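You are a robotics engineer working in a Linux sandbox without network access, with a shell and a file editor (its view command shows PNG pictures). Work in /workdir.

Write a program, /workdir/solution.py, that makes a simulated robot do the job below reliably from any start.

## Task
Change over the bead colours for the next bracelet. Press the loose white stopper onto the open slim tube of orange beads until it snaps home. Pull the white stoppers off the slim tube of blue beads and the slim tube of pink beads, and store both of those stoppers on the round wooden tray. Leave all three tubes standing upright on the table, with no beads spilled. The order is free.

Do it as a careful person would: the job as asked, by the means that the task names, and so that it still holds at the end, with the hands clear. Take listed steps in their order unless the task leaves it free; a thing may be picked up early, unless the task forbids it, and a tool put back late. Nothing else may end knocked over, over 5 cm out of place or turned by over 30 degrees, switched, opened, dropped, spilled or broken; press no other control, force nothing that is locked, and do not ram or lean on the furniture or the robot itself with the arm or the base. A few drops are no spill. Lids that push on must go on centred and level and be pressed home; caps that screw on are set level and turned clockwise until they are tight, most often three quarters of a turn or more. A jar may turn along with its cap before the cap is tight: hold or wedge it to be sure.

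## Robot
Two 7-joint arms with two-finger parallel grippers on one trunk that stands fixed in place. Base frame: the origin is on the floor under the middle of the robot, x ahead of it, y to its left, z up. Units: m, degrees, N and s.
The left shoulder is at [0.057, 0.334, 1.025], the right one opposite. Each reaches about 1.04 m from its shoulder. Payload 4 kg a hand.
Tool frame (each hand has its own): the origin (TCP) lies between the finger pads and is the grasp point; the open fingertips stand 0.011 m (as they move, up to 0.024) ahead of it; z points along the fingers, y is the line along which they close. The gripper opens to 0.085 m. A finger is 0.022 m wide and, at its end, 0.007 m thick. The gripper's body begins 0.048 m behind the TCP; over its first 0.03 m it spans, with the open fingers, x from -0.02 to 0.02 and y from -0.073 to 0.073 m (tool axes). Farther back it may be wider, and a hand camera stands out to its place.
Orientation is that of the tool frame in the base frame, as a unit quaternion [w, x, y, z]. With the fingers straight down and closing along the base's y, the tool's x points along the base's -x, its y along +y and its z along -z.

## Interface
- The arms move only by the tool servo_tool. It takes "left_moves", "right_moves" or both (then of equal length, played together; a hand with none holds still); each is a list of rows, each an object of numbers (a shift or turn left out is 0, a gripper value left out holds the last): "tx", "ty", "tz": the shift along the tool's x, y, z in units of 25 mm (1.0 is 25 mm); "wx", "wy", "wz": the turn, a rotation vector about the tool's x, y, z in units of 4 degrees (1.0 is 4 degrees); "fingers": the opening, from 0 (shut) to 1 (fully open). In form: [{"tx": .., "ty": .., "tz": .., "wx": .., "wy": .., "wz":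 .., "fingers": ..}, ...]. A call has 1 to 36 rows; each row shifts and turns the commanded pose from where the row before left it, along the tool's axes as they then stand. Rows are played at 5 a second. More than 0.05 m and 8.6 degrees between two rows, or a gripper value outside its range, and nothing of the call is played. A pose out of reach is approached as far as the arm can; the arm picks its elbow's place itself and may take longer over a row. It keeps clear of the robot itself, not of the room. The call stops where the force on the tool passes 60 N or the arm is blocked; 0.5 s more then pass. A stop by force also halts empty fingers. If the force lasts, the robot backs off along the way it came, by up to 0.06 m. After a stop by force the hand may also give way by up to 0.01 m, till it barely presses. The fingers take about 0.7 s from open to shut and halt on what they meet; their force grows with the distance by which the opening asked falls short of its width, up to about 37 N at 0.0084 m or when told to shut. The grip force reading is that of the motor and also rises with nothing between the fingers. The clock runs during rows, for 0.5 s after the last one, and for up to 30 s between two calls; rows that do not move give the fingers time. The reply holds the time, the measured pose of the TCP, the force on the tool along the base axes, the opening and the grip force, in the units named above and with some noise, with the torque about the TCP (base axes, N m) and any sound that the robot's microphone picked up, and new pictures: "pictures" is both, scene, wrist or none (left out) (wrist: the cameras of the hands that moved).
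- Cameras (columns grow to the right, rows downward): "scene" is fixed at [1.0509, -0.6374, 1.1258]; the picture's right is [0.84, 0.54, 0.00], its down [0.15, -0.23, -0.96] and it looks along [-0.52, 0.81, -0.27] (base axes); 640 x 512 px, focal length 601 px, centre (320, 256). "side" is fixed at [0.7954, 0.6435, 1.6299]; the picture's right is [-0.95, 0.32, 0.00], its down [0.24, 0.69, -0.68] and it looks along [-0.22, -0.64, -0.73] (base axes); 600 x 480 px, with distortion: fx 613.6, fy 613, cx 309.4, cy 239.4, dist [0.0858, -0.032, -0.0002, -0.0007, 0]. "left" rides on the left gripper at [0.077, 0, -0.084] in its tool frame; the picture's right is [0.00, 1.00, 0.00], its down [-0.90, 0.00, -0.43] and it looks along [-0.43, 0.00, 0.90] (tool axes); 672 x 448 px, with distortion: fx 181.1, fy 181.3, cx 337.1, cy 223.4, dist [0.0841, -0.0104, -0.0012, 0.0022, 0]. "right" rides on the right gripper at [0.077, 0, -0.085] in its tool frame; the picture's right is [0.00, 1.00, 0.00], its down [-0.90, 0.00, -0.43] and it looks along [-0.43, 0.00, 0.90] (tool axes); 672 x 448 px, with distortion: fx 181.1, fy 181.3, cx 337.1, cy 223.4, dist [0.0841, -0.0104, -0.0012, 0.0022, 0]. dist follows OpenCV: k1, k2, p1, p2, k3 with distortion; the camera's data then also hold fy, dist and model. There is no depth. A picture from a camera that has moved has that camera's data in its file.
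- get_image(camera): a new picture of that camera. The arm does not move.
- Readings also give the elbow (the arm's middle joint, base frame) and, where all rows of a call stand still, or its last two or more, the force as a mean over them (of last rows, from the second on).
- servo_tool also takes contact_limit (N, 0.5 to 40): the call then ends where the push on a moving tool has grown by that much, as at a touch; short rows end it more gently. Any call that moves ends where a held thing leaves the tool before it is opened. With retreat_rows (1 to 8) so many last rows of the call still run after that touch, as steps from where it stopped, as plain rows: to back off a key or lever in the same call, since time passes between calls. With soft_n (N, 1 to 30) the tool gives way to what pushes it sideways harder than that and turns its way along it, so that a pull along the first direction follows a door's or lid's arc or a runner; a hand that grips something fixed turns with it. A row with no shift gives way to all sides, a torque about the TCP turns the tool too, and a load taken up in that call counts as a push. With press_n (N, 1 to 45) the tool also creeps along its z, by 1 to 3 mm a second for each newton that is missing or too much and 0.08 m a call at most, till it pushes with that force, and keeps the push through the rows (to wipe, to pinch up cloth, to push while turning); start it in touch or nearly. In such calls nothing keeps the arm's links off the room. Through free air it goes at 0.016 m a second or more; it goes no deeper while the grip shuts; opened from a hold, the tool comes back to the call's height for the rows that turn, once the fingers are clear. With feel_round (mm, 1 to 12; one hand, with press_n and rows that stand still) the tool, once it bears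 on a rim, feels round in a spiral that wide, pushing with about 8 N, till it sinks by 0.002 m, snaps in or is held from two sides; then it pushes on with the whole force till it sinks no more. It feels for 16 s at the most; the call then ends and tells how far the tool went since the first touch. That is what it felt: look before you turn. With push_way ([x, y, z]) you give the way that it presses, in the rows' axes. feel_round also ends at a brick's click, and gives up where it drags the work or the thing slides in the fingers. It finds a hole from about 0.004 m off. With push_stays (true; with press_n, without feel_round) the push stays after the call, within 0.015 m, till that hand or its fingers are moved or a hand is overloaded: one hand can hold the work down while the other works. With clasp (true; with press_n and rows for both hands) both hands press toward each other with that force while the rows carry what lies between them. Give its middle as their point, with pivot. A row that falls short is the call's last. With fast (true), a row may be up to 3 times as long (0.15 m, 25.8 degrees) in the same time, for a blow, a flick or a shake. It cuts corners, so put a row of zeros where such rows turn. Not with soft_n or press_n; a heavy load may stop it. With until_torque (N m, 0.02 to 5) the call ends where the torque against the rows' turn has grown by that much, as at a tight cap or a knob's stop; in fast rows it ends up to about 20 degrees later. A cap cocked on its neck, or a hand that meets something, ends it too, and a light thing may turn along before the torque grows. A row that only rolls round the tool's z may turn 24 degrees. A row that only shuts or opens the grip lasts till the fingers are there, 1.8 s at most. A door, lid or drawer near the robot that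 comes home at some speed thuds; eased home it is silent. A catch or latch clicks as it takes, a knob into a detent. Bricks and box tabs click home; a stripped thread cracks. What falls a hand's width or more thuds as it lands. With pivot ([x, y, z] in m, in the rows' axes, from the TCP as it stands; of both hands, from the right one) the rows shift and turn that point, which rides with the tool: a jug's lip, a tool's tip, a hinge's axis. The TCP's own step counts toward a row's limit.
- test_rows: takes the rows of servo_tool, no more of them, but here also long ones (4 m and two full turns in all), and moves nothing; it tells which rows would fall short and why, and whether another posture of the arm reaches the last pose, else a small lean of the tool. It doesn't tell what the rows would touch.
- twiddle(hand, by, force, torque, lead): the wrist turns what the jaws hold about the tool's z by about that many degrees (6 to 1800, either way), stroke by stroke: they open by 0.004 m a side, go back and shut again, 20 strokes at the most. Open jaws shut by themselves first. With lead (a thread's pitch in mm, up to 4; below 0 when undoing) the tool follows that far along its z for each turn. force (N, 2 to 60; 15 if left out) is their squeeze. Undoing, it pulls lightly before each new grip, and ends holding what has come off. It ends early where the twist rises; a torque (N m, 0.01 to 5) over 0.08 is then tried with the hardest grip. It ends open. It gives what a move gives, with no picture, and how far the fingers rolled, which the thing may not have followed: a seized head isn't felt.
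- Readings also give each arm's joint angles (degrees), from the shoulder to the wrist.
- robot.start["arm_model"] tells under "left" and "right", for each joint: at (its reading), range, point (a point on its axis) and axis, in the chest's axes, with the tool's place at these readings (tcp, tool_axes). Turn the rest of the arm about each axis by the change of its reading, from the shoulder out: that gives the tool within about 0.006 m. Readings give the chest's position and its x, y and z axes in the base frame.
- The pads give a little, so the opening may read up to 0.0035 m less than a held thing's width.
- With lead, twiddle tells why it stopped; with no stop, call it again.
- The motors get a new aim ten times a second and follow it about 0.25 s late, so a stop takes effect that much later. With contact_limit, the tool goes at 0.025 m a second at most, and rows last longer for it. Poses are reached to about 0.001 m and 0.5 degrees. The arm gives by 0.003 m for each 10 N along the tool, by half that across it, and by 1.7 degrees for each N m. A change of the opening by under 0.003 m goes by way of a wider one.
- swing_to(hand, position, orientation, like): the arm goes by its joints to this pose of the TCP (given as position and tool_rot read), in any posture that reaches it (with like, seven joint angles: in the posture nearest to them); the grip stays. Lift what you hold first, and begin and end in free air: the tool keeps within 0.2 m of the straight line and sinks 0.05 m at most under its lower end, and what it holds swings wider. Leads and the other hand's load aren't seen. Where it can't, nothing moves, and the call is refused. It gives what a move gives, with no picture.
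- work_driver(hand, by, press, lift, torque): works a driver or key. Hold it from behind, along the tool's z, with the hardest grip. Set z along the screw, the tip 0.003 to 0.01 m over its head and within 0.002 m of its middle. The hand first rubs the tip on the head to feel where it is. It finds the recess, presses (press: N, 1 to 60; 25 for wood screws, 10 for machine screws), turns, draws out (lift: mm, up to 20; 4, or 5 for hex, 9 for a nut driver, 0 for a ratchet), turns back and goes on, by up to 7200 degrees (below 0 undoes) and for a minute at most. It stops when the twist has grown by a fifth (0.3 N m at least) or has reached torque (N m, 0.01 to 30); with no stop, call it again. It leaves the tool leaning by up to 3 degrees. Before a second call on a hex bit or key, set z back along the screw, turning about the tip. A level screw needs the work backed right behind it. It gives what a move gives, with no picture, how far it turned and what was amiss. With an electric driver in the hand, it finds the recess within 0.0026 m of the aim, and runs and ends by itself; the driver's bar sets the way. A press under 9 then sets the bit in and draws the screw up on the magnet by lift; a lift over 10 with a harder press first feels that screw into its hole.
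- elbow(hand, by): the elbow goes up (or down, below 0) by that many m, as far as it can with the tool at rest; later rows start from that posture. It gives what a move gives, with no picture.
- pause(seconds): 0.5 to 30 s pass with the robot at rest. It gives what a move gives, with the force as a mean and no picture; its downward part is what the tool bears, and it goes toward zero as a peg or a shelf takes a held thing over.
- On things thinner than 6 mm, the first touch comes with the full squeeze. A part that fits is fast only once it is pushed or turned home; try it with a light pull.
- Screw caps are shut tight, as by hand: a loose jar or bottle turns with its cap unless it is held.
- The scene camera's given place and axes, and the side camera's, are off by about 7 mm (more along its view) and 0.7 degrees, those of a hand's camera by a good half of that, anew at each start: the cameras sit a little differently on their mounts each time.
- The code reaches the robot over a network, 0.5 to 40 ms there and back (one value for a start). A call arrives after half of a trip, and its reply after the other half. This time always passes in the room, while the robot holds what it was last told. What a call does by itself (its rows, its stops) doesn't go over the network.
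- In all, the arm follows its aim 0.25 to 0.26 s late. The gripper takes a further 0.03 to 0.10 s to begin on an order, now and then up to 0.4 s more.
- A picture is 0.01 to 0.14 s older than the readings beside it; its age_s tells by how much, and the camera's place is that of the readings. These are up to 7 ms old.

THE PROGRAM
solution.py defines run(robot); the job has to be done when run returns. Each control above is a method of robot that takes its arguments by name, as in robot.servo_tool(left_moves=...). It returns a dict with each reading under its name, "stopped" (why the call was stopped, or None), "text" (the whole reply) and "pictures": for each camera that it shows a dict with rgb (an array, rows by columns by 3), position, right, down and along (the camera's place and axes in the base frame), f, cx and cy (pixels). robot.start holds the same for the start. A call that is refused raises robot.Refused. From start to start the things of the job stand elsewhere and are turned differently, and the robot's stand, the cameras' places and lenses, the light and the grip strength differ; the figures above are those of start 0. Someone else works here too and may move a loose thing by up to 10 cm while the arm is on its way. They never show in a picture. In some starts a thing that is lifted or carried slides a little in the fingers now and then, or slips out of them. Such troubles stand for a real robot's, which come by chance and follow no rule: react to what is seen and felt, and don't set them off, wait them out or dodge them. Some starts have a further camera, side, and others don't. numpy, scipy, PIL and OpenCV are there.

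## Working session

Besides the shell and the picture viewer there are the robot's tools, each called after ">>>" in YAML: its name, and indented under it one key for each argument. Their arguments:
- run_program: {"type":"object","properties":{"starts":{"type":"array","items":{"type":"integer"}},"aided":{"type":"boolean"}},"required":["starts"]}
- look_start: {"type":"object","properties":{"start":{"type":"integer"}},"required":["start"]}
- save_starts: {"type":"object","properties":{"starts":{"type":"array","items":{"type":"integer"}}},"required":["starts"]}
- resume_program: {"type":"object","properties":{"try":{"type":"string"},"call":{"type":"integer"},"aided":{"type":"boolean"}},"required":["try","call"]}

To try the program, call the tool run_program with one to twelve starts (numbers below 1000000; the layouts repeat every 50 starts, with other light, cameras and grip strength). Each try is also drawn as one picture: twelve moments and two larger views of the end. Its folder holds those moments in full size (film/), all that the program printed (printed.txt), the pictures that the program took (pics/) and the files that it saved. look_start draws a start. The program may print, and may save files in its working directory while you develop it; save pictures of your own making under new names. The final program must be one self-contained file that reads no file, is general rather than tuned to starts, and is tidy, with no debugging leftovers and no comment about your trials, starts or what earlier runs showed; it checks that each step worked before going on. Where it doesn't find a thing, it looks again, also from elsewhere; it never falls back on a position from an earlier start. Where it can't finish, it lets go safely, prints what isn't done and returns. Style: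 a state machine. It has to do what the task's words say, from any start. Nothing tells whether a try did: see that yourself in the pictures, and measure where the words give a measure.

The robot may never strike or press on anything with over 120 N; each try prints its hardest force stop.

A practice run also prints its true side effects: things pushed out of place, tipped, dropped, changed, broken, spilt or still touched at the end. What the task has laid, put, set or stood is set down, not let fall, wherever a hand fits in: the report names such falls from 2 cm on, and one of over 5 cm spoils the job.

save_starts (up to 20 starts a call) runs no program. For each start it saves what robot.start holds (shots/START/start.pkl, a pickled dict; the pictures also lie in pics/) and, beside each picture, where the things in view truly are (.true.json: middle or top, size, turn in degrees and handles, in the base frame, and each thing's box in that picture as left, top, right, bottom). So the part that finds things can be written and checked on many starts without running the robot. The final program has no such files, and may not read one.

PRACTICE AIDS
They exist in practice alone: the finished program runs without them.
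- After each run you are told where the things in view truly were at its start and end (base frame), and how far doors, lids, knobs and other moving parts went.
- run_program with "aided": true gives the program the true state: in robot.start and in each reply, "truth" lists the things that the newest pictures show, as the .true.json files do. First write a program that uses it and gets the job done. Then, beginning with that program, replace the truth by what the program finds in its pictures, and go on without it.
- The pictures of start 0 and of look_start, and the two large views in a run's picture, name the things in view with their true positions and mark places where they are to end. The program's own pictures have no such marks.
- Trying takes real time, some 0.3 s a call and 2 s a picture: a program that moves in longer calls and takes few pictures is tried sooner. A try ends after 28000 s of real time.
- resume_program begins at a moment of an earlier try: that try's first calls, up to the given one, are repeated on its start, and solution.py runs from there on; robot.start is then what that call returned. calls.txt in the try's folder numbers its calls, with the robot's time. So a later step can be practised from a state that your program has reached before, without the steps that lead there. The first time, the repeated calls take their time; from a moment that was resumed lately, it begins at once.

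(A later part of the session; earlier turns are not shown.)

```bash
cd /workdir; sed -n 1,620p dev/final.py
```

```text
"""Change over the bead colours: stopper the orange tube, open the blue and the pink one.

The right hand holds a tube low down while the left presses or pulls its stopper.
Everything is found in the pictures of the two hand cameras. The state machine is the class Job.

A pose is (x, y, z, heading, lean): the TCP's place, the compass direction of the
fingers and their angle from straight down, with the hand camera on the upper side.
A lane is the way in to a pose: hovering above everything, just short of it, and there.
"""
import copy
import itertools
import math
from collections import namedtuple
from enum import Enum, auto
from functools import lru_cache

import cv2
import numpy as np
from numpy.lib.stride_tricks import sliding_window_view
from scipy import ndimage
from scipy.optimize import minimize
from scipy.spatial import cKDTree
from scipy.spatial.transform import Rotation

# ------------------------------------------------------------------ sizes (m, degrees, N)

TABLE = 0.760
TUBE_H = 0.080
HEAD_R, HEAD_H, PLUG_R, PLUG_H = 0.010, 0.009, 0.0055, 0.005
TRAY_R, TRAY_RIM, TRAY_FLOOR = 0.070, 0.012, 0.004
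MOUTH = TABLE + TUBE_H
COLOURS = ("orange", "blue", "pink")

HANDS = UPPER, HOLDER = "left", "right"
OTHER = {"left": "right", "right": "left"}
SIDE = {"left": 1.0, "right": -1.0}
SHOULDER = {hand: np.array([0.058, 0.334 * SIDE[hand], 1.025]) for hand in HANDS}
WRIST_BACK, ARM_SPAN = 0.3095, 0.727
FULL_OPENING, HOLD_OPENING, PINCH_OPENING, FETCH_OPENING, RELEASE_OPENING = 0.085, 0.046, 0.038, 0.032, 0.029
LEAST_WIDTH, FULL_WIDTH = 0.005, 0.017  # the fingers on a stopper: held anyhow, and across its head
HOVER_Z, ARMS_APART = 0.94, 0.025
UP = np.array([0.0, 0.0, 1.0])


# ------------------------------------------------------------------ poses and paths

def unit(heading):
    """Level unit vector of a heading."""
    a = np.radians(heading)
    return np.stack([np.cos(a), np.sin(a), np.zeros_like(a)], -1)


def wrapped(angle):
    return (angle + 180) % 360 - 180


def at_height(xy, z):
    return np.concatenate([xy, np.full((*xy.shape[:-1], 1), z)], -1)


def grid_round(centre, reach, step):
    """The points of a square grid that lie within reach of a centre."""
    line = np.arange(-reach, reach + step / 2, step)
    offsets = np.stack(np.meshgrid(line, line), -1).reshape(-1, 2)
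    return centre + offsets[np.linalg.norm(offsets, axis=1) <= reach]


def axes(pose):
    """Tool axes (as columns) of one pose or of an array of poses."""
    ahead, lean = unit(pose[..., 3]), np.radians(pose[..., 4])[..., None]
    x = ahead * np.cos(lean) + UP * np.sin(lean)
    z = ahead * np.sin(lean) - UP * np.cos(lean)
    return np.stack([x, np.cross(z, x), z], -1)


def shifted(pose, by):
    return pose + np.append(by, [0.0, 0.0])


def pose_with(tool_point, place, heading, lean):
    """The pose that puts a point of the tool frame at a place."""
    pose = np.array([*place, heading, lean], float)
    return shifted(pose, -axes(pose) @ tool_point)


def hold_pose(xy, heading, lean):
    """The pads round the lower half of a tube."""
    return pose_with([0.0, 0.0, 0.013], [*xy, TABLE + 0.035], heading, lean)


def pinch_pose(xy, z, heading, lean):
    """The pads on either side of a stopper, with their lowest corners at height z."""
    pose = pose_with([-0.006, 0.0, 0.0185], [*xy, z], heading, lean)
    pose[2] = z + 0.024 * math.cos(math.radians(lean)) + 0.011 * abs(math.sin(math.radians(lean)))
    return pose


def lane(pose, back, up=0.0, farther=0.0):
    near = shifted(pose, up * UP - back * axes(pose)[:, 2])
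    hover = shifted(near, (HOVER_Z - near[2]) * UP - farther * unit(pose[3]))
    return np.array([hover, near, pose])


def hold_lane(xy, heading, lean):
    return lane(hold_pose(xy, heading, lean), back=0.04, farther=0.05)


def pinch_lane(xy, z, heading, lean):
    return lane(pinch_pose(xy, z, heading, lean), back=0.0, up=0.025)


def steps(way, stride, turn=7.0):
    """The poses along a way, after its first, at most a stride and a turn apart."""
    poses = []
    for a, b in zip(way[:-1], way[1:]):
        count = max(np.linalg.norm(b[:3] - a[:3]) / stride, np.linalg.norm(b[3:] - a[3:]) / turn, 1)
        poses.extend(np.linspace(a, b, math.ceil(count) + 1)[1:])
    return np.array(poses)


def padded(poses, before, total):
    """The same poses, standing still before and after, so many in all."""
    return poses[np.clip(np.arange(total) - before, 0, len(poses) - 1)]


def mirrored(*pose):
    """A pose for the left hand, and its mirror image for the right."""
    return {hand: np.array(pose) * [1, SIDE[hand], 1, SIDE[hand], 1] for hand in HANDS}


OUTLOOKS = [mirrored(0.47, 0.24, 0.97, -42.0, 48.0), mirrored(0.56, 0.32, 0.99, -20.0, 45.0),
            mirrored(0.52, 0.40, 0.98, -62.0, 48.0), mirrored(0.68, 0.17, 0.98, -35.0, 40.0)]
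ASIDE = mirrored(0.46, 0.45, 0.99, -30.0, 42.0)  # where a hand waits while the other works


# ------------------------------------------------------------------ the shape of hand and arm

def fingertip(opening):
    """How far the fingertips stand ahead of the TCP."""
    return math.sqrt(0.0575 ** 2 - (opening / 2 - 0.0057) ** 2) - 0.033


def hand_boxes(opening):
    """Low and high corners, in the tool frame, of the boxes that make up a hand."""
    half, tip = opening / 2, fingertip(opening)
    boxes = np.array([  # x from, x to, half width, z from, z to
        (-0.017, 0.017, max(0.066, half + 0.031), -0.095, tip - 0.040),  # linkage
        (-0.011, 0.011, half + 0.0075, tip - 0.0375, tip),               # pads
        (-0.008, 0.008, half + 0.014, tip - 0.045, tip - 0.005),         # fingers
        (-0.053, -0.030, 0.020, -0.120, -0.070),                         # plug box
        (0.060, 0.097, 0.014, -0.112, -0.076),                           # camera
        (0.035, 0.070, 0.007, -0.125, -0.095),                           # its bracket
        (0.030, 0.077, 0.047, -0.162, -0.128)])                          # sensor bar
    return boxes[:, [0, 2, 3]] * [1, -1, 1], boxes[:, [1, 2, 4]]


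def wrist_of(poses):
    return poses[..., :3] - WRIST_BACK * axes(poses)[..., 2]


def spare_reach(hand, poses):
    """How much farther out (or in) the arm could bring its wrist."""
    span = np.linalg.norm(wrist_of(poses) - SHOULDER[hand], axis=-1)
    return np.minimum(ARM_SPAN - span, span - 0.25)


def bowed_steps(hand, way, stride):
    """The steps along a way, bent forward where the wrist would pass too near the shoulder."""
    poses = []
    for a, b in zip(way[:-1], way[1:]):
        legs = [steps([a, shifted(a + share * (b - a), [bow, 0.0, 0.0]), b], stride)
                for bow in (0.0, 0.06, 0.12, 0.18) for share in (0.5, 0.25, 0.75)]
        poses.extend(max(legs, key=lambda leg: min(spare_reach(hand, leg).min(), 0.02)))
    return np.array(poses)


def rod_distance(points, a, b):
    along = (b - a)[..., None, :]
    offset = points - a[..., None, :]
    share = np.clip((offset * along).sum(-1) / (along ** 2).sum(-1), 0, 1)
    return np.linalg.norm(offset - share[..., None] * along, axis=-1)


def distance_to_arm(hand, poses, opening, points):
    """Distance of each point from the hand and forearm, for each pose."""
    turn = axes(poses)
    local = (points - poses[:, None, :3]) @ turn
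    low, high = hand_boxes(opening)
    out = np.maximum(low - local[:, :, None], local[:, :, None] - high)
    knuckle = np.array([opening / 2 + 0.030, fingertip(opening) - 0.046])
    normal = np.array([knuckle[1] + 0.064, 0.066 - knuckle[0]])
    slope = (np.abs(local[..., 1]) - knuckle[0]) * normal[0] + (local[..., 2] - knuckle[1]) * normal[1]
    out[:, :, 0, 1] = np.maximum(out[:, :, 0, 1], slope / np.linalg.norm(normal))
    boxes = np.linalg.norm(np.maximum(out, 0), axis=-1) + np.minimum(out.max(-1), 0)
    wrist = wrist_of(poses)
    body = rod_distance(points, poses[:, :3] - 0.125 * turn[..., 2], wrist) - 0.039
    forearm = rod_distance(points, wrist, SHOULDER[hand][None]) - 0.050
    return np.minimum(boxes.min(-1), np.minimum(body, forearm))


def clearance(hand, poses, opening, balls):
    """For each pose, the least gap to a set of balls (x, y, z, radius)."""
    if not len(balls):
        return np.ones(len(poses))
    return (distance_to_arm(hand, poses, opening, balls[None, :, :3]) - balls[:, 3]).min(-1)


def gap_between_arms(poses):
    """The least gap between the two arms while they pass through their poses together."""
    low, high = hand_boxes(HOLD_OPENING)
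    shares = np.array(list(itertools.product((0, 1), (0, 0.5, 1), (0, 1))))
    corners = (low[1:, None] + shares * (high - low)[1:, None]).reshape(-1, 3)
    linkage = [(0, side * y, z) for side in (-1, 1) for y, z in ((0.042, -0.03), (0.056, -0.065))]
    body = [(0, 0, -z) for z in np.linspace(0.125, WRIST_BACK, 6)]
    local = np.vstack([corners, linkage, body])
    radii = np.concatenate([np.zeros(len(corners)), [0.014] * len(linkage), [0.043] * len(body)])
    gaps = []
    for hand in HANDS:
        points = poses[hand][:, None, :3] + local @ axes(poses[hand]).transpose(0, 2, 1)
        gaps.append((distance_to_arm(OTHER[hand], poses[OTHER[hand]], HOLD_OPENING, points) - radii).min())
    return min(gaps)


# ------------------------------------------------------------------ what stands on the table

def ring(centre, radius, z, ball, count):
    """Balls round a level circle."""
    places = np.append(centre, z) + radius * unit(np.linspace(0, 360, count, endpoint=False))
    return np.column_stack([places, np.full(count, ball)])


def stopper_ball(xy, floor=TABLE):
    return np.array([[*xy, floor + 0.006, 0.011]])


def idle_arm(hand):
    """Balls that cover the hand and wrist that wait aside while this hand works."""
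    pose = ASIDE[OTHER[hand]]
    return np.column_stack([np.linspace(pose[:3], wrist_of(pose), 5), np.full(5, 0.11)])


class Scene:
    """Where the things were last seen, at which poses a hand has failed, and where a stopper has been rested."""

    def __init__(self):
        self.tubes = {}
        self.loose = self.tray = self.vase = None
        self.on_tray = None  # covered cells of the tray's floor
        self.covered = None  # tree of the cells that are not bare table
        self.edge = None     # x of the table's near edge
        self.forget_attempts()

    def forget_attempts(self):
        self.failed = {hand: [] for hand in HANDS}
        self.rested = []

    def with_tube(self, colour, xy):
        scene = copy.copy(self)
        scene.tubes = {**self.tubes, colour: xy}
        return scene

    def obstacles(self, *but):
        """Balls that cover the tubes, the loose stopper and the vase with its needles."""
        balls = [np.zeros((0, 4))]
        for colour, xy in self.tubes.items():
            if colour not in but:
                balls.append([[*xy, TABLE + height, 0.011] for height in np.linspace(0.01, 0.081, 6)])
        if self.loose is not None and "loose" not in but:
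            balls.append(stopper_ball(self.loose))
        if self.vase is not None:
            body = ((0.022, 0.019), (0.046, 0.012), (0.060, 0.012), (0.074, 0.016))
            balls.append([[*self.vase, TABLE + height, radius] for height, radius in body])
            for height in (0.090, 0.108, 0.126):
                balls.append(ring(self.vase, (height - 0.04) / 3, TABLE + height, 0.006, 10))
        return np.vstack(balls)

    def rim(self):
        """Balls that cover the tray's rim."""
        if self.tray is None:
            return np.zeros((0, 4))
        return ring(self.tray, TRAY_R - 0.0025, TABLE + TRAY_RIM - 0.003, 0.003, 60)

    def clutter(self):
        """Balls that cover what lies on the tray."""
        return np.column_stack([at_height(self.on_tray, TABLE + 0.013), np.full(len(self.on_tray), 0.004)])

    def free_round(self, places, *but):
        """How far the table is bare round each place."""
        return np.minimum(self.covered.query(places)[0], gap_on_plan(places, self.obstacles(*but)))

    def margins(self, hand, lanes, opening, balls):
        """The least gap along each lane; -1 where part of it is out of reach or it has failed before."""
        lanes = np.reshape(lanes, (-1, 3, 5))
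        down = np.linspace(lanes[:, 0], lanes[:, 1], 7, axis=1)
        inward = np.linspace(lanes[:, 1], lanes[:, 2], 4, axis=1)[:, 1:]
        poses = np.concatenate([down, inward], axis=1)
        reach = spare_reach(hand, poses).min(1)
        for pose in self.failed[hand]:
            reach[(np.abs(lanes[:, 2] - pose) < [0.02, 0.02, 0.02, 12, 20]).all(1)] = -1
        margins = np.full(len(lanes), -1.0)
        for chunk in np.array_split(np.flatnonzero(reach > 0), 1 + len(lanes) // 50):
            if len(chunk):
                gaps = clearance(hand, poses[chunk].reshape(-1, 5), opening, balls).reshape(len(chunk), -1)
                margins[chunk] = np.minimum(gaps.min(1), ENOUGH + 0.003 + reach[chunk])
        return margins


def gap_on_plan(places, balls):
    """For each place, the least gap to a set of balls as seen from above."""
    return (np.linalg.norm(places[:, None] - balls[:, :2], axis=-1) - balls[:, 3]).min(1, initial=1.0)


# ------------------------------------------------------------------ choosing the ways in

LEAST_ROOM, SCANT, ENOUGH, AMPLE = 0.004, 0.006, 0.011, 0.028  # room round a hand
HOLD_LEANS, PINCH_LEANS = (62.0, 66.0, 70.0), (55.0, 45.0)
LOW_GRIP, HIGH_TOUCH = 0.002, 0.018  # pad corners over the floor: to pinch a stopper, and to reach over a rim
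DEEP_GRIP = 0.007                    # pad corners under a tube's mouth, to pinch its stopper

Stance = namedtuple("Stance", "hold pinch")              # (heading, lean) of the holding and of the upper hand
Grasp = namedtuple("Grasp", "hand heading pick put z")   # with the leans for picking up and for putting down
Shift = namedtuple("Shift", "colour hand hold goal")


def headings(hand, step=10.0):
    """Headings that suit an arm: from a little outward to well inward."""
    return -SIDE[hand] * np.arange(-40.0, 101.0, step)


def stance_lanes(stance, xy):
    return {UPPER: pinch_lane(xy, MOUTH - DEEP_GRIP, *stance.pinch), HOLDER: hold_lane(xy, *stance.hold)}


@lru_cache(maxsize=None)
def stance_gap(spread, hold_lean, pinch_lean):
    """The least gap between the two hands at a tube, with that angle between their headings."""
    lanes = stance_lanes(Stance((spread / 2, hold_lean), (-spread / 2, pinch_lean)), (0.6, 0.0))
    upper = steps(lanes[UPPER], 0.02)
    return gap_between_arms({UPPER: upper, HOLDER: padded(lanes[HOLDER][2:], 0, len(upper))})


def best_stance(scene, colour, leans=PINCH_LEANS):
    """The stance with the most room round a tube, and that room."""
    xy, balls = scene.tubes[colour], scene.obstacles(colour, "loose" if colour == "orange" else None)
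    holds = list(itertools.product(headings(HOLDER), HOLD_LEANS))
    pinches = list(itertools.product(headings(UPPER), leans))
    hold_rooms = scene.margins(HOLDER, [hold_lane(xy, *hold) for hold in holds], HOLD_OPENING, balls)
    pinch_lanes = [pinch_lane(xy, MOUTH - DEEP_GRIP, *pinch) for pinch in pinches]
    pinch_rooms = scene.margins(UPPER, pinch_lanes, PINCH_OPENING, balls)
    options = []
    for (hold, hold_room), (pinch, pinch_room) in itertools.product(zip(holds, hold_rooms), zip(pinches, pinch_rooms)):
        spread = hold[0] - pinch[0]
        if min(hold_room, pinch_room) > 0 and 100 <= spread <= 170:
            room = min(hold_room, pinch_room, 3 * stance_gap(spread, hold[1], pinch[1]) - 0.010)
            strain = abs(spread - 130) + max(abs(hold[0]), abs(pinch[0]))
            score = min(room, 0.020) + 0.1 * (min(hold_room, 0.05) + min(pinch_room, 0.05)) - 0.00003 * strain
            options.append((score, Stance(hold, pinch), room))
    for _, stance, room in sorted(options, reverse=True):
        if gap_between_arms({hand: way[:1] for hand, way in stance_lanes(stance, xy).items()}) > ARMS_APART:
            return stance, room
    return None, -1.0


def best_hold(scene, colour, hand, path):
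    """The heading and lean with the most room for one hand to take a tube along a path, and that room."""
    holds = list(itertools.product(headings(hand), HOLD_LEANS[::2]))
    balls = np.vstack([scene.obstacles(colour), idle_arm(hand)])
    rooms = scene.margins(hand, [hold_lane(xy, *hold) for hold in holds for xy in path], HOLD_OPENING, balls)
    rooms = rooms.reshape(len(holds), -1).min(1)
    strain = np.abs(np.array(holds)[:, 0] + 40 * SIDE[hand])
    return holds[(np.minimum(rooms, AMPLE) - 0.00003 * strain).argmax()], rooms.max()


def room_to_hold(scene, colour):
    return max(best_hold(scene, colour, hand, [scene.tubes[colour]])[1] for hand in HANDS)


def tube_lookout(xy):
    """A hand, and a pose from which its camera sees the top of a tube well."""
    def ease(option):
        hand, pose = option
        return min(spare_reach(hand, pose), 0.05) - 0.0002 * abs(pose[3] + 50 * SIDE[hand]) + 0.01 * SIDE[hand] * xy[1]

    return max(((hand, hold_lane(xy, heading, 66.0)[0]) for hand in HANDS for heading in headings(hand)), key=ease)


def plain_grasps(hands, leans, height):
    return [Grasp(hand, heading, lean, lean, TABLE + height)
            for hand in hands for heading in headings(hand) for lean in leans]


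def turning_grasps(tilt, bearing, lean_pairs):
    """Grasps that raise a fallen stopper's top by a change of lean."""
    grasps = []
    for hand, (high, low) in itertools.product(HANDS, lean_pairs):
        for toward_top, leans in ((180.0, (high, low)), (0.0, (low, high))):
            options = headings(hand) if tilt == 180 else wrapped(bearing + toward_top + np.array([0, -10, 10]))
            grasps += [Grasp(hand, heading, *leans, TABLE + LOW_GRIP)
                       for heading in options if -40 <= -SIDE[hand] * heading <= 100]
    return grasps


def grasp_lanes(grasp, xy):
    """The lane to a stopper at the larger of a grasp's leans, and on from just above it to the smaller."""
    low, high = (pinch_lane(xy, grasp.z, grasp.heading, lean) for lean in sorted([grasp.pick, grasp.put]))
    return high, np.array([high[1], *low[1:]])


def best_grasp(scene, xy, grasps, bearing=None):
    """The grasp with the most room round a stopper, in line with a fallen one's bearing if it can, and that room."""
    best, best_room, best_score = None, -1.0, -2.0
    for hand in HANDS:
        own = [grasp for grasp in grasps if grasp.hand == hand]
        balls = np.vstack([scene.obstacles("loose"), scene.rim(), idle_arm(hand)])
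        rooms = scene.margins(hand, [grasp_lanes(grasp, xy) for grasp in own], PINCH_OPENING, balls)
        for grasp, room in zip(own, rooms.reshape(-1, 2).min(1)):
            strain = abs(grasp.heading + 50 * SIDE[hand]) + abs(grasp.pick - 55)
            if bearing is not None:
                strain += 400 * abs(math.sin(math.radians(grasp.heading - bearing)))
            score = min(room, AMPLE) + min(room, ENOUGH) - 0.00003 * strain
            if score > best_score:
                best, best_room, best_score = grasp, room, score
    return best, best_room


def best_fetch(scene, xy):
    """The hand and lane for taking a stopper off the tray, gripped as low as there is room for; or None."""
    offset = xy - scene.tray
    xy = scene.tray + offset * (TRAY_R - 0.020) / max(np.linalg.norm(offset), TRAY_R - 0.020)
    clutter = scene.clutter()[np.linalg.norm(scene.on_tray - xy, axis=1) > 0.019]
    for height, hand in itertools.product((TRAY_FLOOR + LOW_GRIP, TRAY_RIM - 0.002, TRAY_RIM + 0.002), HANDS):
        balls = np.vstack([scene.obstacles(), scene.rim(), *[clutter] * (height < TRAY_RIM)])
        lanes = [lane(pinch_pose(xy, TABLE + height, heading, lean), back, 0.025)
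                 for heading in headings(hand) for lean in (70.0, 62.0, 55.0, 45.0, 30.0) for back in (0.0, 0.06)]
        rooms = scene.margins(hand, lanes, FETCH_OPENING, balls)
        if rooms.max() > 0.002:
            return hand, lanes[rooms.argmax()]
    return None


def best_drag(scene, xy):
    """The short way along the table that brings a stopper farthest into the open."""
    def openness(way):
        path = xy + np.linspace(0.25, 1, 4)[:, None] * way
        return np.minimum(scene.free_round(path, "loose"), gap_on_plan(path, scene.rim())).sum()

    return max(0.035 * unit(np.arange(0.0, 360.0, 15.0))[:, :2], key=openness)


def best_resting_lane(scene, hand, lean):
    """The lane for laying a stopper on a fresh, open spot where the upper hand can take it up again; or None."""
    middle = np.array([scene.edge + 0.1, 0.03])
    spots = grid_round(middle, 0.3, 0.02)
    free = np.min([scene.free_round(spots), *(np.linalg.norm(spots - xy, axis=1) for xy in scene.rested)], 0)
    order = np.argsort(0.15 * np.linalg.norm(spots - middle, axis=1) - np.minimum(free, 0.09))
    for spot in spots[order[free[order] > 0.03]]:
        grasp, room = best_grasp(scene, spot, plain_grasps([hand], [lean], LOW_GRIP))
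        rooms_later = (best_grasp(scene, spot, plain_grasps([UPPER], [later], LOW_GRIP))[1] for later in PINCH_LEANS)
        if room >= ENOUGH and min(rooms_later) >= ENOUGH:
            return grasp_lanes(grasp, spot)[0]
    return None


def best_tray_lane(scene, more_to_come):
    """The lane to a free spot of the tray, and its room. With another stopper to come, it leaves that one room."""
    low, tall = np.vstack([scene.clutter(), scene.rim()]), scene.obstacles()
    spots = grid_round(scene.tray, 0.048, 0.006)
    free = gap_on_plan(spots, np.vstack([low, tall[tall[:, 2] < TABLE + 0.03]])) - HEAD_R
    lanes, rooms, balls = [], [], []
    for spot, around in zip(spots[free > 0.002], free[free > 0.002]):
        poses = np.array([pinch_pose(spot, TABLE + TRAY_FLOOR + LOW_GRIP, *option)
                          for option in itertools.product(headings(UPPER, 7.0), (45.0, 52.0, 59.0))])
        poses = poses[spare_reach(UPPER, poses) > 0]
        if not len(poses):
            continue
        room = np.minimum(clearance(UPPER, poses, RELEASE_OPENING, tall),
                          2 * clearance(UPPER, poses, RELEASE_OPENING, low) + 0.006)
        order = np.argsort(-room)[:6]
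        options = [lane(pose, back, 0.025) for pose in poses[order] for back in (0.0, 0.05)]
        room = np.minimum(np.repeat(room[order], 2), scene.margins(UPPER, options, RELEASE_OPENING, tall))
        lanes.append(options[room.argmax()])
        rooms.append(min(room.max(), around + 0.006))
        balls.append(stopper_ball(spot, TABLE + TRAY_FLOOR)[0])
    lanes, rooms, balls = np.array(lanes), np.array(rooms), np.array(balls)
    if not len(lanes):
        return None, -1.0
    second = rooms
    if more_to_come:
        past = distance_to_arm(UPPER, lanes[:, 2], RELEASE_OPENING, balls[None, :, :3]) - balls[:, 3]
        apart = np.linalg.norm(balls[:, None, :2] - balls[:, :2], axis=-1) - 2 * HEAD_R
        second = np.minimum(np.minimum(2 * past + 0.006, apart), rooms[:, None]).max(0)
    best = (np.minimum(rooms, second) + 0.1 * (rooms + second) + (rooms >= LEAST_ROOM)).argmax()
    return lanes[best], rooms[best]


def best_shift(scene, room_in, needed):
    """The shortest shift of one tube that gives the needed room, by a measure of the scene; or None."""
    for distance in (0.025, 0.045, 0.075, 0.11):
        best, best_room = None, needed
        for colour, way in itertools.product(scene.tubes, unit(np.arange(0.0, 360.0, 30.0))[:, :2]):
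            path = scene.tubes[colour] + np.linspace(0, distance, 5)[:, None] * way
            free = scene.free_round(path, colour)
            if free[1:].min() < min(free[0], 0.022) or free[-1] < 0.028:
                continue
            gained = room_in(scene.with_tube(colour, path[-1]))
            for hand in HANDS if gained > best_room else ():
                hold, room = best_hold(scene, colour, hand, path)
                if min(room, gained) > best_room:
                    best, best_room = Shift(colour, hand, hold, path[-1]), min(room, gained)
        if best:
            return best
    return None


# ------------------------------------------------------------------ driving the arms

class Setback(Exception):
    """A step did not go as planned."""


POSTURE = [-30.0, 35.0, -40.0, 110.0, 0.0, 0.0, 0.0]  # joint angles with the elbow up and the wrist unwound
POSTURE_ROLL = 35.0                                   # the last joint's angle in that posture at the first outlook
FAST, STEADY, SLOW, GENTLE, CREEP = 0.040, 0.022, 0.008, 0.004, 0.0015  # strides of one row
ROW_KEYS = ("tx", "ty", "tz", "wx", "wy", "wz")
MOST_ROWS = 36


class Rig:
    """The two arms, with the pose that each was last told to take."""

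    def __init__(self, robot):
        self.robot = robot
        self.reading = dict(robot.start)
        self.sounds = ""
        self.aim, self.pose = {}, {}
        self.edge = 0.0  # x of the table's near edge, once it is known
        for hand in HANDS:
            self.adopt(hand)

    def note(self, reply):
        """Keep a call's readings and what was heard; the reason is returned if it was cut short."""
        self.reading.update(reply)
        self.sounds += " ".join(line for line in reply["text"].splitlines() if line.startswith("heard"))
        return reply["stopped"]

    def measured(self, hand):
        w, x, y, z = self.reading[f"{hand}_tool_rot"]
        return np.array(self.reading[f"{hand}_position"]), Rotation.from_quat([x, y, z, w]).as_matrix()

    def width(self, hand):
        return self.reading[f"{hand}_width"]

    def force(self, hand):
        return np.linalg.norm(self.reading[f"{hand}_force"])

    def loaded(self, hand):
        return self.width(hand) < 0.023

    def kept_over_table(self, hand, pose):
        """A pose, moved forward if need be so that what the hand holds is well over the table."""
        return shifted(pose, [max(self.edge + 0.1 - pose[0], 0.0) * self.loaded(hand), 0.0, 0.0])

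    def adopt(self, hand):
        """Go on from where the hand really is."""
        position, turn = self.aim[hand] = self.measured(hand)
        heading = math.degrees(math.atan2(turn[0, 1], -turn[1, 1]))
        lean = math.degrees(math.atan2(turn[2, 0], -turn[2, 2]))
        self.pose[hand] = np.array([*position, heading, lean])

    def settle(self, hand, pose):
        self.pose[hand], self.aim[hand] = pose, (pose[:3], axes(pose))

    def rows(self, hand, poses):
        position, turn = self.aim[hand]
        rows = []
        for pose in poses:
            shift = turn.T @ (pose[:3] - position) / 0.025
            spin = np.degrees(Rotation.from_matrix(turn.T @ axes(pose)).as_rotvec()) / 4
            rows.append(dict(zip(ROW_KEYS, map(float, [*shift, *spin]))))
            position, turn = pose[:3], axes(pose)
        return rows

    def straighten(self, hand):
        """Take out a roll that a knock has left in a hand, if it is too large to go along with the next step."""
        row = self.rows(hand, [self.pose[hand]])[0]
        turn = math.hypot(*row.values())
        if turn > 0.35:
            count = math.ceil(turn / 2)
            rows = [{key: value / count for key, value in row.items()}] * count
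            self.note(self.robot.servo_tool(**{f"{hand}_moves": rows}))
            self.settle(hand, self.pose[hand])

    def play(self, paths, openings=None, **options):
        """Play the hands' poses together; the reason is returned if that was cut short."""
        total = max(map(len, paths.values()))
        for hand in paths:
            self.straighten(hand)
        for first in range(0, total, MOST_ROWS):
            parts = {hand: padded(poses, 0, total)[first:first + MOST_ROWS] for hand, poses in paths.items()}
            moves = {f"{hand}_moves": self.rows(hand, part) for hand, part in parts.items()}
            for hand, opening in (openings or {}).items():
                moves[f"{hand}_moves"][0]["fingers"] = opening / FULL_OPENING
            stopped = self.note(self.robot.servo_tool(**moves, **options))
            for hand, part in parts.items():
                self.settle(hand, part[-1])
                if stopped or "press_n" in options:
                    self.adopt(hand)
            if stopped:
                return stopped
        return None

    def follow(self, paths, openings=None):
        """Play the hands' poses and make sure that they got there."""
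        for tolerance in (0.003, 0.003, 0.008):
            stopped = self.play(paths, openings)
            if stopped:
                raise Setback(stopped)
            goals = {hand: poses[-1] for hand, poses in paths.items()
                     if np.linalg.norm(self.measured(hand)[0] - poses[-1, :3]) > tolerance}
            if not goals:
```

```bash
cd /workdir; sed -n 620,1130p dev/final.py
```

```text
            if not goals:
                return
            for hand in goals:
                self.adopt(hand)
            paths, openings = {hand: steps([self.pose[hand], goal], SLOW) for hand, goal in goals.items()}, None
        raise Setback("an arm fell short")

    def move(self, ways, stride):
        """Take each hand through its poses in straight lines."""
        self.follow({hand: steps([self.pose[hand], *way], stride) for hand, way in ways.items()})

    def feel_toward(self, hand, pose, stride, limit):
        """Go to a pose, but stop at a touch; the reason is returned if it stopped."""
        return self.play({hand: steps([self.pose[hand], pose], stride)}, contact_limit=limit)

    def push_down(self, hand, force, along=(0.0, 0.0), **options):
        """Press straight down, standing still or moving a level way."""
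        pose = self.pose[hand]
        poses = steps([pose, shifted(pose, [*along, 0.0])], GENTLE)
        self.play({hand: padded(poses, 0, max(len(poses), 6))},
                  press_n=force, push_way=(axes(pose).T @ -UP).tolist(), **options)

    def grip(self, hand, *openings):
        """Set the fingers to one opening after another; the last width is returned."""
        rows = [{"fingers": opening / FULL_OPENING} for opening in openings]
        if self.note(self.robot.servo_tool(**{f"{hand}_moves": rows})):
            self.adopt(hand)
        return self.width(hand)

    def swing(self, hand, pose):
        """Bring an arm to a pose by its joints, into the working posture if it can."""
        x, y, z, w = map(float, Rotation.from_matrix(axes(pose)).as_quat())
        goal = {"hand": hand, "position": pose[:3].tolist(), "orientation": [w, x, y, z]}
        for posture in ({"like": POSTURE}, {}):
            try:
                stopped = self.note(self.robot.swing_to(**goal, **posture))
            except self.robot.Refused:
                continue
            if not stopped:
                self.settle(hand, pose)
                return
            self.adopt(hand)

    def routes(self, goals):
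        """Paths for both hands to their goals that keep the arms apart: direct ones first, then by way of the sides."""
        strides = {hand: STEADY if self.loaded(hand) else FAST for hand in HANDS}
        vias = {hand: self.kept_over_table(hand, (OUTLOOKS[0] if self.loaded(hand) else ASIDE)[hand]) for hand in HANDS}
        needed = min(ARMS_APART, gap_between_arms({hand: self.pose[hand][None] for hand in HANDS}) - 0.005)
        for detour in ([], [HOLDER], [UPPER], HANDS):
            paths = {hand: bowed_steps(hand, [self.pose[hand], *[vias[hand]] * (hand in detour), goal], strides[hand])
                     for hand, goal in goals.items()}
            if min(spare_reach(hand, paths[hand]).min() for hand in HANDS) < -0.01:
                continue
            for wait, late in itertools.product((0, 4, 8, 16, 32), HANDS):
                total = max(len(paths[late]) + wait, len(paths[OTHER[late]]))
                timed = {hand: padded(np.vstack([self.pose[hand], paths[hand]]), wait * (hand == late), total + 1)[1:]
                         for hand in HANDS}
                if gap_between_arms(timed) > needed:
                    yield timed
                    break

    def out_of_reach(self, paths, ways):
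        """The hands that could not take their paths and go through their ways and back with some roll to spare."""
        moves, longest = {}, 2 * max(map(len, ways.values())) - 1
        for hand, way in ways.items():
            kept = np.linspace(0, len(paths[hand]) - 1, 14).round().astype(int)
            poses = np.vstack([paths[hand][kept], padded(np.vstack([way, way[-2::-1]]), 0, longest)])
            moves[f"{hand}_moves"] = self.rows(hand, poses) + [{"wz": 3.0}, {"wz": -6.0}]
        text = self.robot.test_rows(**moves)["text"]
        return [hand for hand in HANDS if f"{hand} hand would fall short" in text]

    def freshen(self, hand):
        """At the first outlook, swing an empty hand whose wrist has wound up back into the working posture."""
        if abs(self.reading[f"{hand}_joint angles"][-1] - POSTURE_ROLL) > 60 and not self.loaded(hand):
            self.swing(hand, self.pose[hand])

    def unwind(self, hand):
        """Take an arm back to the first outlook, clear of the other, for a fresh beginning."""
        goals = {hand: self.kept_over_table(hand, OUTLOOKS[0][hand]), OTHER[hand]: ASIDE[OTHER[hand]]}
        paths = next(self.routes(goals), None)
        if paths is not None and not self.play(paths):
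            self.freshen(hand)

    def go_over(self, ways, openings=None):
        """Bring hands to the tops of their ways and an idle one aside; those that can't do theirs are returned."""
        ways, short = {hand: ways.get(hand, ASIDE[hand][None]) for hand in HANDS}, list(HANDS)
        for may_unwind in (True, False):
            for paths in self.routes({hand: way[0] for hand, way in ways.items()}):
                stuck = self.out_of_reach(paths, ways)
                if not stuck:
                    self.follow(paths, openings)
                    return []
                short = min(short, stuck, key=len)
            for hand in short * may_unwind:
                self.unwind(hand)
        return short


# ------------------------------------------------------------------ pictures

def pick(image, pixels):
    """The image's values at fractional pixels; zero outside it."""
    flat = pixels.reshape(-1, 2).astype(np.float32)
    grid = np.resize(flat, (-(-len(flat) // 1024), 1024, 2))
    values = cv2.remap(image, grid, None, cv2.INTER_LINEAR).reshape(-1, *image.shape[2:])
    return values[:len(flat)].reshape(*pixels.shape[:-1], *image.shape[2:])


def polish(cost, start, step, tolerance):
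    """A nearby minimum of a cost."""
    simplex = np.vstack([start, start + np.diag(np.broadcast_to(step, len(start)))])
    return minimize(cost, start, method="Nelder-Mead",
                    options={"initial_simplex": simplex, "xatol": tolerance, "fatol": math.inf}).x


IVORY = np.array([1.0, 0.992, 0.968], np.float32)  # white plastic, against the table top


class View:
    """A picture with its camera; colours are scaled so that the table top is white, and what is overexposed ivory."""

    def __init__(self, picture, offset=(0.0, 0.0, 0.0)):
        self.turn = np.column_stack([picture["right"], picture["down"], picture["along"]])
        self.position = picture["position"] + self.turn @ offset
        self.focal = np.array([picture["f"], picture.get("fy", picture["f"])])
        self.centre = np.array([picture["cx"], picture["cy"]])
        self.lens = np.array(picture.get("dist", [0.0] * 5), float)
        rgb = picture["rgb"].astype(np.float32)
        area = np.array(list(itertools.product(np.arange(0.55, 1.0, 0.01), np.arange(-0.5, 0.5, 0.01), [TABLE])))
        samples = pick(rgb, self.project(area))
        samples = samples[samples.min(1) > 0.45 * np.percentile(rgb.min(2), 90)]
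        scaled = rgb / np.median(samples if len(samples) else rgb.reshape(-1, 3), axis=0).astype(np.float32)
        self.rgb = np.where(rgb > 250, (scaled / IVORY).max(2, keepdims=True) * IVORY, scaled)
        self.grey = self.rgb.mean(2)

    def project(self, points):
        """The pixels at which points show; those out of sight fall outside the picture."""
        local = (points - self.position) @ self.turn
        x, y = np.moveaxis(local[..., :2] / np.maximum(local[..., 2:], 1e-6), -1, 0).clip(-2.2, 2.2)
        k1, k2, p1, p2, k3 = self.lens
        r2 = np.minimum(x * x + y * y, 4.84)
        gain = 1 + r2 * (k1 + r2 * (k2 + r2 * k3))
        bent = np.stack([x * gain + 2 * p1 * x * y + p2 * (r2 + 2 * x * x),
                         y * gain + 2 * p2 * x * y + p1 * (r2 + 2 * y * y)], -1)
        return np.where(local[..., 2:] > 0.01, bent * self.focal + self.centre, -99.0)


def camera_offset(picture, tcp, turn, opening):
    """Where a hand camera really sits, in its own axes, from how it shows the finger pads."""
    half, tip = opening / 2, fingertip(opening)
    back, inner, outer = tip - 0.0375, half + 0.0015, half + 0.0075
    edges = np.array([  # from, to, and the way from the darker to the lighter side
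        [(0.011, outer, back + 0.002), (0.011, outer, tip - 0.012), (0, -1, 0)],
        [(0.011, inner, back + 0.002), (0.011, inner, tip - 0.002), (0, 1, 0)],
        [(0.011, inner + 0.001, back), (0.011, outer - 0.001, back), (0, 0, 1)],
        [(0.009, half, tip), (-0.009, half, tip), (0, -1, 0)],
        [(-0.011, half, tip - 0.002), (-0.011, half, back + 0.002), (0, -1, 0)]])
    edges = np.concatenate([edges, edges * [1, -1, 1]])
    along = np.linspace(edges[:, 0], edges[:, 1], 12)
    sides = tcp + np.array([along + 0.0006 * edges[:, 2], along - 0.0006 * edges[:, 2]]) @ turn.T
    view = View(picture)
    shade = cv2.GaussianBlur(np.log(view.grey + 0.1), (0, 0), 0.7)

    def mismatch(offsets):
        lighter, darker = pick(shade, view.project(sides[:, None] - (offsets @ view.turn.T)[:, None, None]))
        return -(lighter - darker).mean((1, 2))

    across = np.arange(-0.009, 0.0091, 0.001)
    offsets = np.array(list(itertools.product(across, across, np.arange(-0.012, 0.0121, 0.003))))
    return polish(lambda offset: mismatch(offset[None])[0], offsets[mismatch(offsets).argmin()], 0.001, 5e-5)


class Eyes:
    """The two hand cameras; each is aligned on its own fingers in its first picture."""

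    def __init__(self, rig):
        self.rig = rig
        self.offsets = {}

    def view(self, hand):
        picture = self.rig.robot.get_image(camera=hand)["pictures"][hand]
        if hand not in self.offsets:
            self.offsets[hand] = camera_offset(picture, *self.rig.measured(hand), self.rig.width(hand))
        return View(picture, self.offsets[hand])

    def views(self):
        return {hand: self.view(hand) for hand in HANDS}


# ------------------------------------------------------------------ finding the tubes

BEADS = {"orange": (0.81, 0.52, 0.37), "blue": (0.37, 0.46, 0.66), "pink": (0.74, 0.49, 0.60)}
BEADS_R = 0.007


def dye(view, colour):
    """How strongly each pixel shows a colour's hue: 0 for grey or another hue, 1 for that colour."""
    tint = np.array(colour, np.float32) - np.mean(colour, dtype=np.float32)
    along = view.rgb @ tint / (tint @ tint)
    aside = view.rgb @ np.cross(tint, np.ones(3, np.float32)) / (tint @ tint * 3 ** 0.5)
    return np.clip(along - 2.5 * np.maximum(np.abs(aside) - 0.1, 0), 0, 1.2).astype(np.float32)


def column_contrast(view, image, xy, gap):
    """The step in an image across the left, right, foot and top of a bead column at each place."""
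    outline = np.array([  # bearing from the side that faces the camera, height
        [(90, height) for height in (0.004, 0.010, 0.016, 0.022, 0.028)],
        [(-90, height) for height in (0.004, 0.010, 0.016, 0.022, 0.028)],
        [(bearing, 0.0037) for bearing in (-50, -25, 0, 25, 50)],
        [(bearing, 0.033) for bearing in (140, 160, 180, 200, 220)]])
    to_camera = view.position[:2] - xy
    outward = unit(np.degrees(np.arctan2(to_camera[:, 1], to_camera[:, 0]))[:, None, None] + outline[..., 0])
    edge = at_height(xy, TABLE)[:, None, None] + outline[..., 1:] * UP + BEADS_R * outward
    across = gap * (outward + np.array([0, 0, -1, 2.5])[:, None, None] * UP)
    return (pick(image, view.project(edge - across)) - pick(image, view.project(edge + across))).mean(-1)


def find_tube(views, colour, centre, reach, barred=()):
    """The place within reach that looks most like a tube of that colour, and its score in each view."""
    images = [dye(view, BEADS[colour]) for view in views]
    places = grid_round(centre, reach, 0.0025)
    tinted = np.max([pick(image, view.project(at_height(places, TABLE + 0.015)))
                     for view, image in zip(views, images)], 0) > 0.3
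    for place in barred:
        tinted &= np.linalg.norm(places - place, axis=1) > 0.03
    places = places[tinted]
    if not len(places):
        return None, np.zeros(len(views))

    def scores(xy):
        contrast = np.array([column_contrast(view, image, xy, 0.0035) for view, image in zip(views, images)])
        return np.maximum(contrast.min(-1) + contrast.mean(-1), 0) / 2

    best = places[scores(places).sum(0).argmax()]
    score = scores(best[None])[:, 0]
    clear = [(view, image) for view, image, value in zip(views, images, score) if value >= 0.6 * score.max()]

    def blur(xy):
        return -sum(column_contrast(view, image, xy[None], 0.0014)[0, :3].sum() for view, image in clear)

    return polish(blur, best, 0.001, 1e-4), score


# ------------------------------------------------------------------ finding a stopper

RESTS = [(0.0, 0.0), (180.0, 0.0), *itertools.product((47.5, 94.0), np.arange(0.0, 360.0, 15.0))]
CELL, WINDOW = 0.0007, 24  # a patch round a stopper: its cells' size, and their number from middle to edge


def rest_height(tilt):
    """How high the middle of the head is when a stopper rests at a tilt."""
    cos, sin = math.cos(math.radians(tilt)), math.sin(math.radians(tilt))
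    return max((HEAD_H / 2 + PLUG_H) * cos + PLUG_R * sin, HEAD_H / 2 * abs(cos) + HEAD_R * sin)


def facing(view, points):
    """Unit vectors across, up and along the lines of sight to points."""
    along = points - view.position
    along /= np.linalg.norm(along, axis=-1, keepdims=True)
    across = np.cross(along, UP + 1e-3)
    across /= np.linalg.norm(across, axis=-1, keepdims=True)
    return across, np.cross(across, along), along


def round_about(view, image, points, radius, count=8):
    """An image's values on a circle round each point, as the camera faces it."""
    across, upward, _ = facing(view, points)
    circle = radius * unit(np.linspace(0, 360, count, endpoint=False))[:, :2]
    return pick(image, view.project(points[:, None] + circle @ np.stack([across, upward], 1)))


def pale(view):
    """Where a picture shows something as light and colourless as the table or a stopper."""
    return ((view.grey > 0.5) & (np.ptp(view.rgb, axis=2) < 0.1)).astype(np.float32)


def warm_spots(view, points, tubes):
    """How much warmer and lighter than the table round it each point is, as white plastic is; NaN if hidden."""
    warmth = view.rgb[..., 0] - view.rgb[..., 2] + 0.08 * view.grey
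    plain = cv2.erode(pale(view), np.ones((3, 3)))
    around = round_about(view, np.dstack([warmth * plain, plain]), points, 0.018, 12).mean(1)
    within = round_about(view, np.dstack([warmth, plain, view.grey]), points, 0.004, 4)
    spots = within[..., 0].mean(1) - around[:, 0] / (around[:, 1] + 1e-6)
    spots *= (within[..., 1].min(1) > 0.9) * np.clip(2 * around[:, 1] - 0.5, 0, 1)
    hidden = within[..., 2].min(1) < 0.45
    for xy in tubes:
        for top in at_height(xy, TABLE) + np.linspace(0.01, 0.085, 6)[:, None] * UP:
            hidden |= rod_distance(top[None], view.position[None], points)[:, 0] < 0.017
    return np.where(hidden, np.nan, spots)


def stopper_sightings(views, scene):
    """The few places on the table that stand out most like a stopper, with their strengths."""
    places = grid_round(np.array([scene.edge + 0.15, 0.0]), 0.54, 0.003)
    places = places[places[:, 0] > scene.edge]
    if scene.tray is not None:
        places = places[np.linalg.norm(places - scene.tray, axis=1) > TRAY_R + 0.003]
    spots = np.array([warm_spots(view, at_height(places, TABLE + 0.009), scene.tubes.values()) for view in views])
    seen = np.isfinite(spots)
    weakest = np.where(seen, spots, 1).min(0)
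    strength = (weakest + np.nansum(spots, 0) / len(views)) / 2 * seen.any(0)
    sightings = []
    while strength.max() > 0.012 and len(sightings) < 6:
        best = strength.argmax()
        sightings.append((places[best], strength[best]))
        strength[np.linalg.norm(places - places[best], axis=1) < 0.025] = 0
    return sightings


def cast(origins, ray, axis, radius, low, high):
    """Where parallel rays enter a cylinder (infinity if they miss it), and its normals there."""
    height, rise = origins @ axis, ray @ axis + 1e-9
    radial, sweep = origins - height[..., None] * axis, ray - rise * axis
    middle = -(radial @ sweep) / (sweep @ sweep + 1e-12)
    inside = radius ** 2 - ((radial + middle[..., None] * sweep) ** 2).sum(-1)
    half = np.sqrt(np.maximum(inside, 0) / (sweep @ sweep + 1e-12))
    first, last = np.sort([(low - height) / rise, (high - height) / rise], axis=0)
    entry = np.maximum(middle - half, first)
    normal = np.where((first > middle - half)[..., None], -np.sign(rise) * axis,
                      (radial + entry[..., None] * sweep) / radius)
    return np.where((inside > 0) & (entry < np.minimum(middle + half, last)), entry, np.inf), normal


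def without_shading(patch):
    return patch - cv2.GaussianBlur(patch, (0, 0), 0.003 / CELL, borderType=cv2.BORDER_REPLICATE)


def stopper_layers(frame, tilt, bearing, blur):
    """Patches that add up to a stopper's look under any light, when its top leans by tilt toward a bearing."""
    across, upward, ray = frame
    line = np.arange(-2 * WINDOW - 0.5, 2 * WINDOW + 1) * CELL / 2
    origins = line[:, None, None] * upward + line[:, None] * across
    axis = UP * math.cos(math.radians(tilt)) + unit(np.float64(bearing)) * math.sin(math.radians(tilt))
    head, head_normal = cast(origins, ray, axis, HEAD_R, -HEAD_H / 2, HEAD_H / 2)
    plug, plug_normal = cast(origins, ray, axis, PLUG_R, -HEAD_H / 2 - PLUG_H, 0.0)
    body = np.isfinite(np.minimum(head, plug))
    points = origins + np.where(body, np.minimum(head, plug), 0)[..., None] * ray
    normal = np.where((head < plug)[..., None], head_normal, plug_normal)
    height = points @ axis
    nook = np.hypot(np.linalg.norm(points - height[..., None] * axis, axis=-1) - PLUG_R, height + HEAD_H / 2)
    flat = origins @ np.column_stack([across, upward]) / HEAD_R
    lit = np.dstack([body, normal, np.exp(-(nook / 0.002) ** 2), flat])
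    shadow = np.exp(-(flat ** 2).sum(-1, keepdims=True) / 2.5) * np.dstack([~body, flat])
    layers = np.dstack([lit * body[..., None], shadow * ~body[..., None]]).astype(np.float32)
    layers = layers.reshape(2 * WINDOW + 1, 2, 2 * WINDOW + 1, 2, -1).mean((1, 3))
    return without_shading(cv2.GaussianBlur(layers, (0, 0), blur / CELL))


def match_stopper(view, xy, reach):
    """For each way of resting: how well it explains the picture within reach of a place, and where."""
    centre = np.append(xy, TABLE + 0.008)
    frame = across, upward, _ = facing(view, centre)
    slack = round(reach / CELL)
    line = np.arange(-WINDOW - slack, WINDOW + slack + 1) * CELL
    pixels = view.project(centre + line[:, None, None] * upward + line[:, None] * across)
    pixel = CELL * len(line) / math.sqrt(1 + abs(np.linalg.det(pixels[[-1, 0], [0, -1]] - pixels[0, 0])))
    patch = pick(view.rgb, pixels)
    foreign = (patch.max(2) < 0.42) | (np.ptp(patch, axis=2) > 0.17)
    foreign = ndimage.binary_dilation(foreign, iterations=min(math.ceil(1.5 * pixel / CELL), WINDOW))
    if foreign.mean() > 0.7:
        return np.zeros(len(RESTS)), np.tile(xy, (len(RESTS), 1))
    nearest = ndimage.distance_transform_edt(foreign, return_distances=False, return_indices=True)
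    disc = np.hypot(*np.mgrid[-WINDOW:WINDOW + 1, -WINDOW:WINDOW + 1]) <= WINDOW - 2
    windows = sliding_window_view(without_shading(patch.mean(2)[tuple(nearest)]), disc.shape)[..., disc]
    energy = disc.sum() * (windows.var(-1) + 0.005 ** 2)
    fits, places = [], []
    for tilt, bearing in RESTS:
        layers = stopper_layers(frame, tilt, bearing, 0.7 * pixel)[disc]
        layers -= layers.mean(0)
        gram = layers.T @ layers + 0.05 * np.eye(layers.shape[1], dtype=np.float32)
        explained = ((windows @ (layers @ np.linalg.inv(np.linalg.cholesky(gram)).T)) ** 2).sum(-1) / energy
        peak = np.array(np.unravel_index(explained.argmax(), explained.shape))
        sight = centre + CELL * (peak - slack) @ [upward, across] - view.position
        places.append((view.position + sight * (TABLE + rest_height(tilt) - view.position[2]) / sight[2])[:2])
        fits.append(-math.log(1 - explained.max()))
    return np.array(fits), np.array(places)


def likeliest_rest(evidence):
    """The tilt and bearing that the summed matches speak for."""
    tilts, bearings = np.array(RESTS).T
    tilt = float(tilts[evidence.argmax()])
    x, y, _ = (np.exp(4 * (evidence - evidence.max())) * (tilts == tilt)) @ unit(bearings)
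    return tilt, math.degrees(math.atan2(y, x))


# ------------------------------------------------------------------ finding the tray and what else is about

def brown(view):
    """Where a picture shows the tray's dark, reddish wood."""
    red, green, blue = np.moveaxis(view.rgb, 2, 0)
    return ((red < 0.68) & (red - green > 0.07) & (np.abs(green - blue) < 0.75 * (red - green))).astype(np.float32)


def find_tray(views, centre, reach):
    """The place within reach that looks most like the tray's middle, and its best score (1 at most)."""
    woods = [brown(view) for view in views]
    radii = TRAY_R + np.array([-0.012, -0.007, -0.002, 0.002, 0.007, 0.012])
    circles = radii[:, None, None] * unit(np.linspace(0, 360, 24, endpoint=False))
    for step in (0.01, 0.0015):
        places = grid_round(centre, reach, step)
        points = at_height(places, TABLE + 0.009)[:, None, None] + circles
        scores = np.array([pick(wood, view.project(points)).mean(-1) @ np.sign(TRAY_R - radii) / 3
                           for view, wood in zip(views, woods)])
        best = (scores ** 3).sum(0).argmax()
        centre, reach = places[best], 0.02
    return centre, scores[:, best].max()


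def whiteness(view, xy, height, radius):
    """The share of a ball of that radius over each place that shows as white."""
    white = ((view.grey > 0.7) & (np.ptp(view.rgb, axis=2) < 0.13)).astype(np.float32)
    points = at_height(xy, TABLE + height)
    outer, inner = round_about(view, white, points, radius, 12), round_about(view, white, points, radius / 2)
    return (outer.mean(1) + inner.mean(1)) / 2


def find_vase(views, tray):
    """Where the white vase stands in the tray, or None."""
    places = grid_round(tray, TRAY_R - 0.022, 0.002)
    shares = np.mean([whiteness(view, places, 0.022, 0.015) for view in views], 0)
    return places[shares >= shares.max() - 0.05].mean(0) if shares.max() > 0.5 else None


def tray_contents(view, tray, vase):
    """The cells of the tray's floor that are covered, and the places of the stoppers among them."""
    cells = grid_round(tray, TRAY_R - 0.009, 0.003)
    points = at_height(cells, TABLE + 0.011)
    covered = (pick(brown(view), view.project(points)) < 0.3) & (pick(view.grey, view.project(points)) > 0.45)
    shares = whiteness(view, cells, 0.012, 0.006)
    for height in np.linspace(0.02, 0.07, 4) if vase is not None else ():
        shares *= rod_distance(at_height(vase, TABLE + height)[None], view.position[None], points)[:, 0] > 0.021
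    stoppers = []
    while shares.max() > 0.85:
        patch = np.linalg.norm(cells - cells[shares.argmax()], axis=1) < 0.014
        stoppers.append(cells[patch & (shares > 0.85)].mean(0))
        shares[np.linalg.norm(cells - stoppers[-1], axis=1) < 0.014] = 0
    return cells[covered], stoppers


def table_map(views, known):
    """A tree of the cells that are not bare table, leaving out those round known places; and the near edge's x."""
    cells = np.dstack(np.meshgrid(np.arange(0.25, 1.2, 0.006), np.arange(-0.7, 0.7, 0.006), indexing="ij"))
    points = at_height(cells, TABLE + 0.003)
    bare = np.any([pick(pale(view), view.project(points)) > 0.5 for view in views], 0)
    first = np.argmax(bare[:, np.abs(cells[0, :, 1]) < 0.3].mean(1) > 0.7)
    for xy in known:
        bare |= np.linalg.norm(cells - xy, axis=-1) < 0.022
    bare[:first] = False
    return cKDTree(cells[~bare]), cells[first, 0, 0]


def shows_stopper(view, xy):
    """Whether the top of a tube has the warm white of a stopper."""
    places = at_height(grid_round(xy, 0.005, 0.0025), MOUTH + 0.007)
    within = round_about(view, view.rgb, places, 0.004, 6)
    warmth = within[..., 0] - within[..., 2] + 0.08 * (within.mean(2) - 1)
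    white = (np.ptp(within, axis=2).max(1) < 0.12) & (within.min((1, 2)) > 0.6)
    return np.any(white & (warmth.min(1) > 0.013))


# ------------------------------------------------------------------ the state machine

class State(Enum):
    WAKE = auto()      # bring the arms into their working posture
    SURVEY = auto()    # find the tubes and the tray
    CHOOSE = auto()    # decide what the stopper in turn needs next
    SCOUT = auto()     # see where the tray has room
    FIND = auto()      # look for a stopper that lies loose
    INSPECT = auto()   # go to it and see how it lies
    PICK = auto()      # pick it up
    TURN = auto()      # or turn a fallen one toward upright
    DRAG = auto()      # or draw it out from beside something
    FETCH = auto()     # take the orange tube's stopper off the tray, if it has fallen there
    LAY_DOWN = auto()  # put it on an open part of the table, to grip it anew
    SHIFT = auto()     # move a tube a little, to make room for the hands
    HOLD = auto()      # take hold of a tube
    PRESS = auto()     # press the stopper home
    PULL = auto()      # pull the stopper off
    STORE = auto()     # set it down on the tray
    WITHDRAW = auto()  # let go of any tube and bring the hands up
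    RECOVER = auto()   # the same after a setback, then look at everything again
    CHECK = auto()     # see that the result holds, with the hands clear
    LET_GO = auto()    # nothing more can be done: leave things safely
    DONE = auto()


class Where(Enum):
    """Where a tube's stopper is."""
    TABLE = auto()
    HAND = auto()
    TUBE = auto()  # on its tube: still to be pulled off, or to be pressed home
    TRAY = auto()  # on the tray, where it does not belong
    HOME = auto()


GOALS = {"orange": "the orange tube's stopper is pressed home",
         "blue": "the blue tube's stopper is on the tray",
         "pink": "the pink tube's stopper is on the tray"}
MOST_ROUNDS, MOST_STRIKES = 45, 4  # choices for one stopper; setbacks with no choice in between
MOST_MISSES = 3                    # looks at one place where a stopper seems to be
SURE_SIGHTING, FAINT_SIGHTING = 0.036, 0.018
Berth = namedtuple("Berth", "lane count")                # the way to a free spot of the tray; stoppers already there
Grip = namedtuple("Grip", "hand lean width level head")  # head: where the stopper's head is in the tool frame

# Two ways to pull a stopper off, tried by turns. A deep pinch carries it more safely, but the pads then
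# lie along the tube as well and must squeeze only lightly until they are clear of it.
Tug = namedtuple("Tug", "depth opening limit")
TUGS = Tug(DEEP_GRIP, 0.017, 9.0), Tug(0.001, 0.0, 18.0)
HOLD_DOWN = 0.004  # the holding hand aims this much lower, so that the tube stays on the table
```

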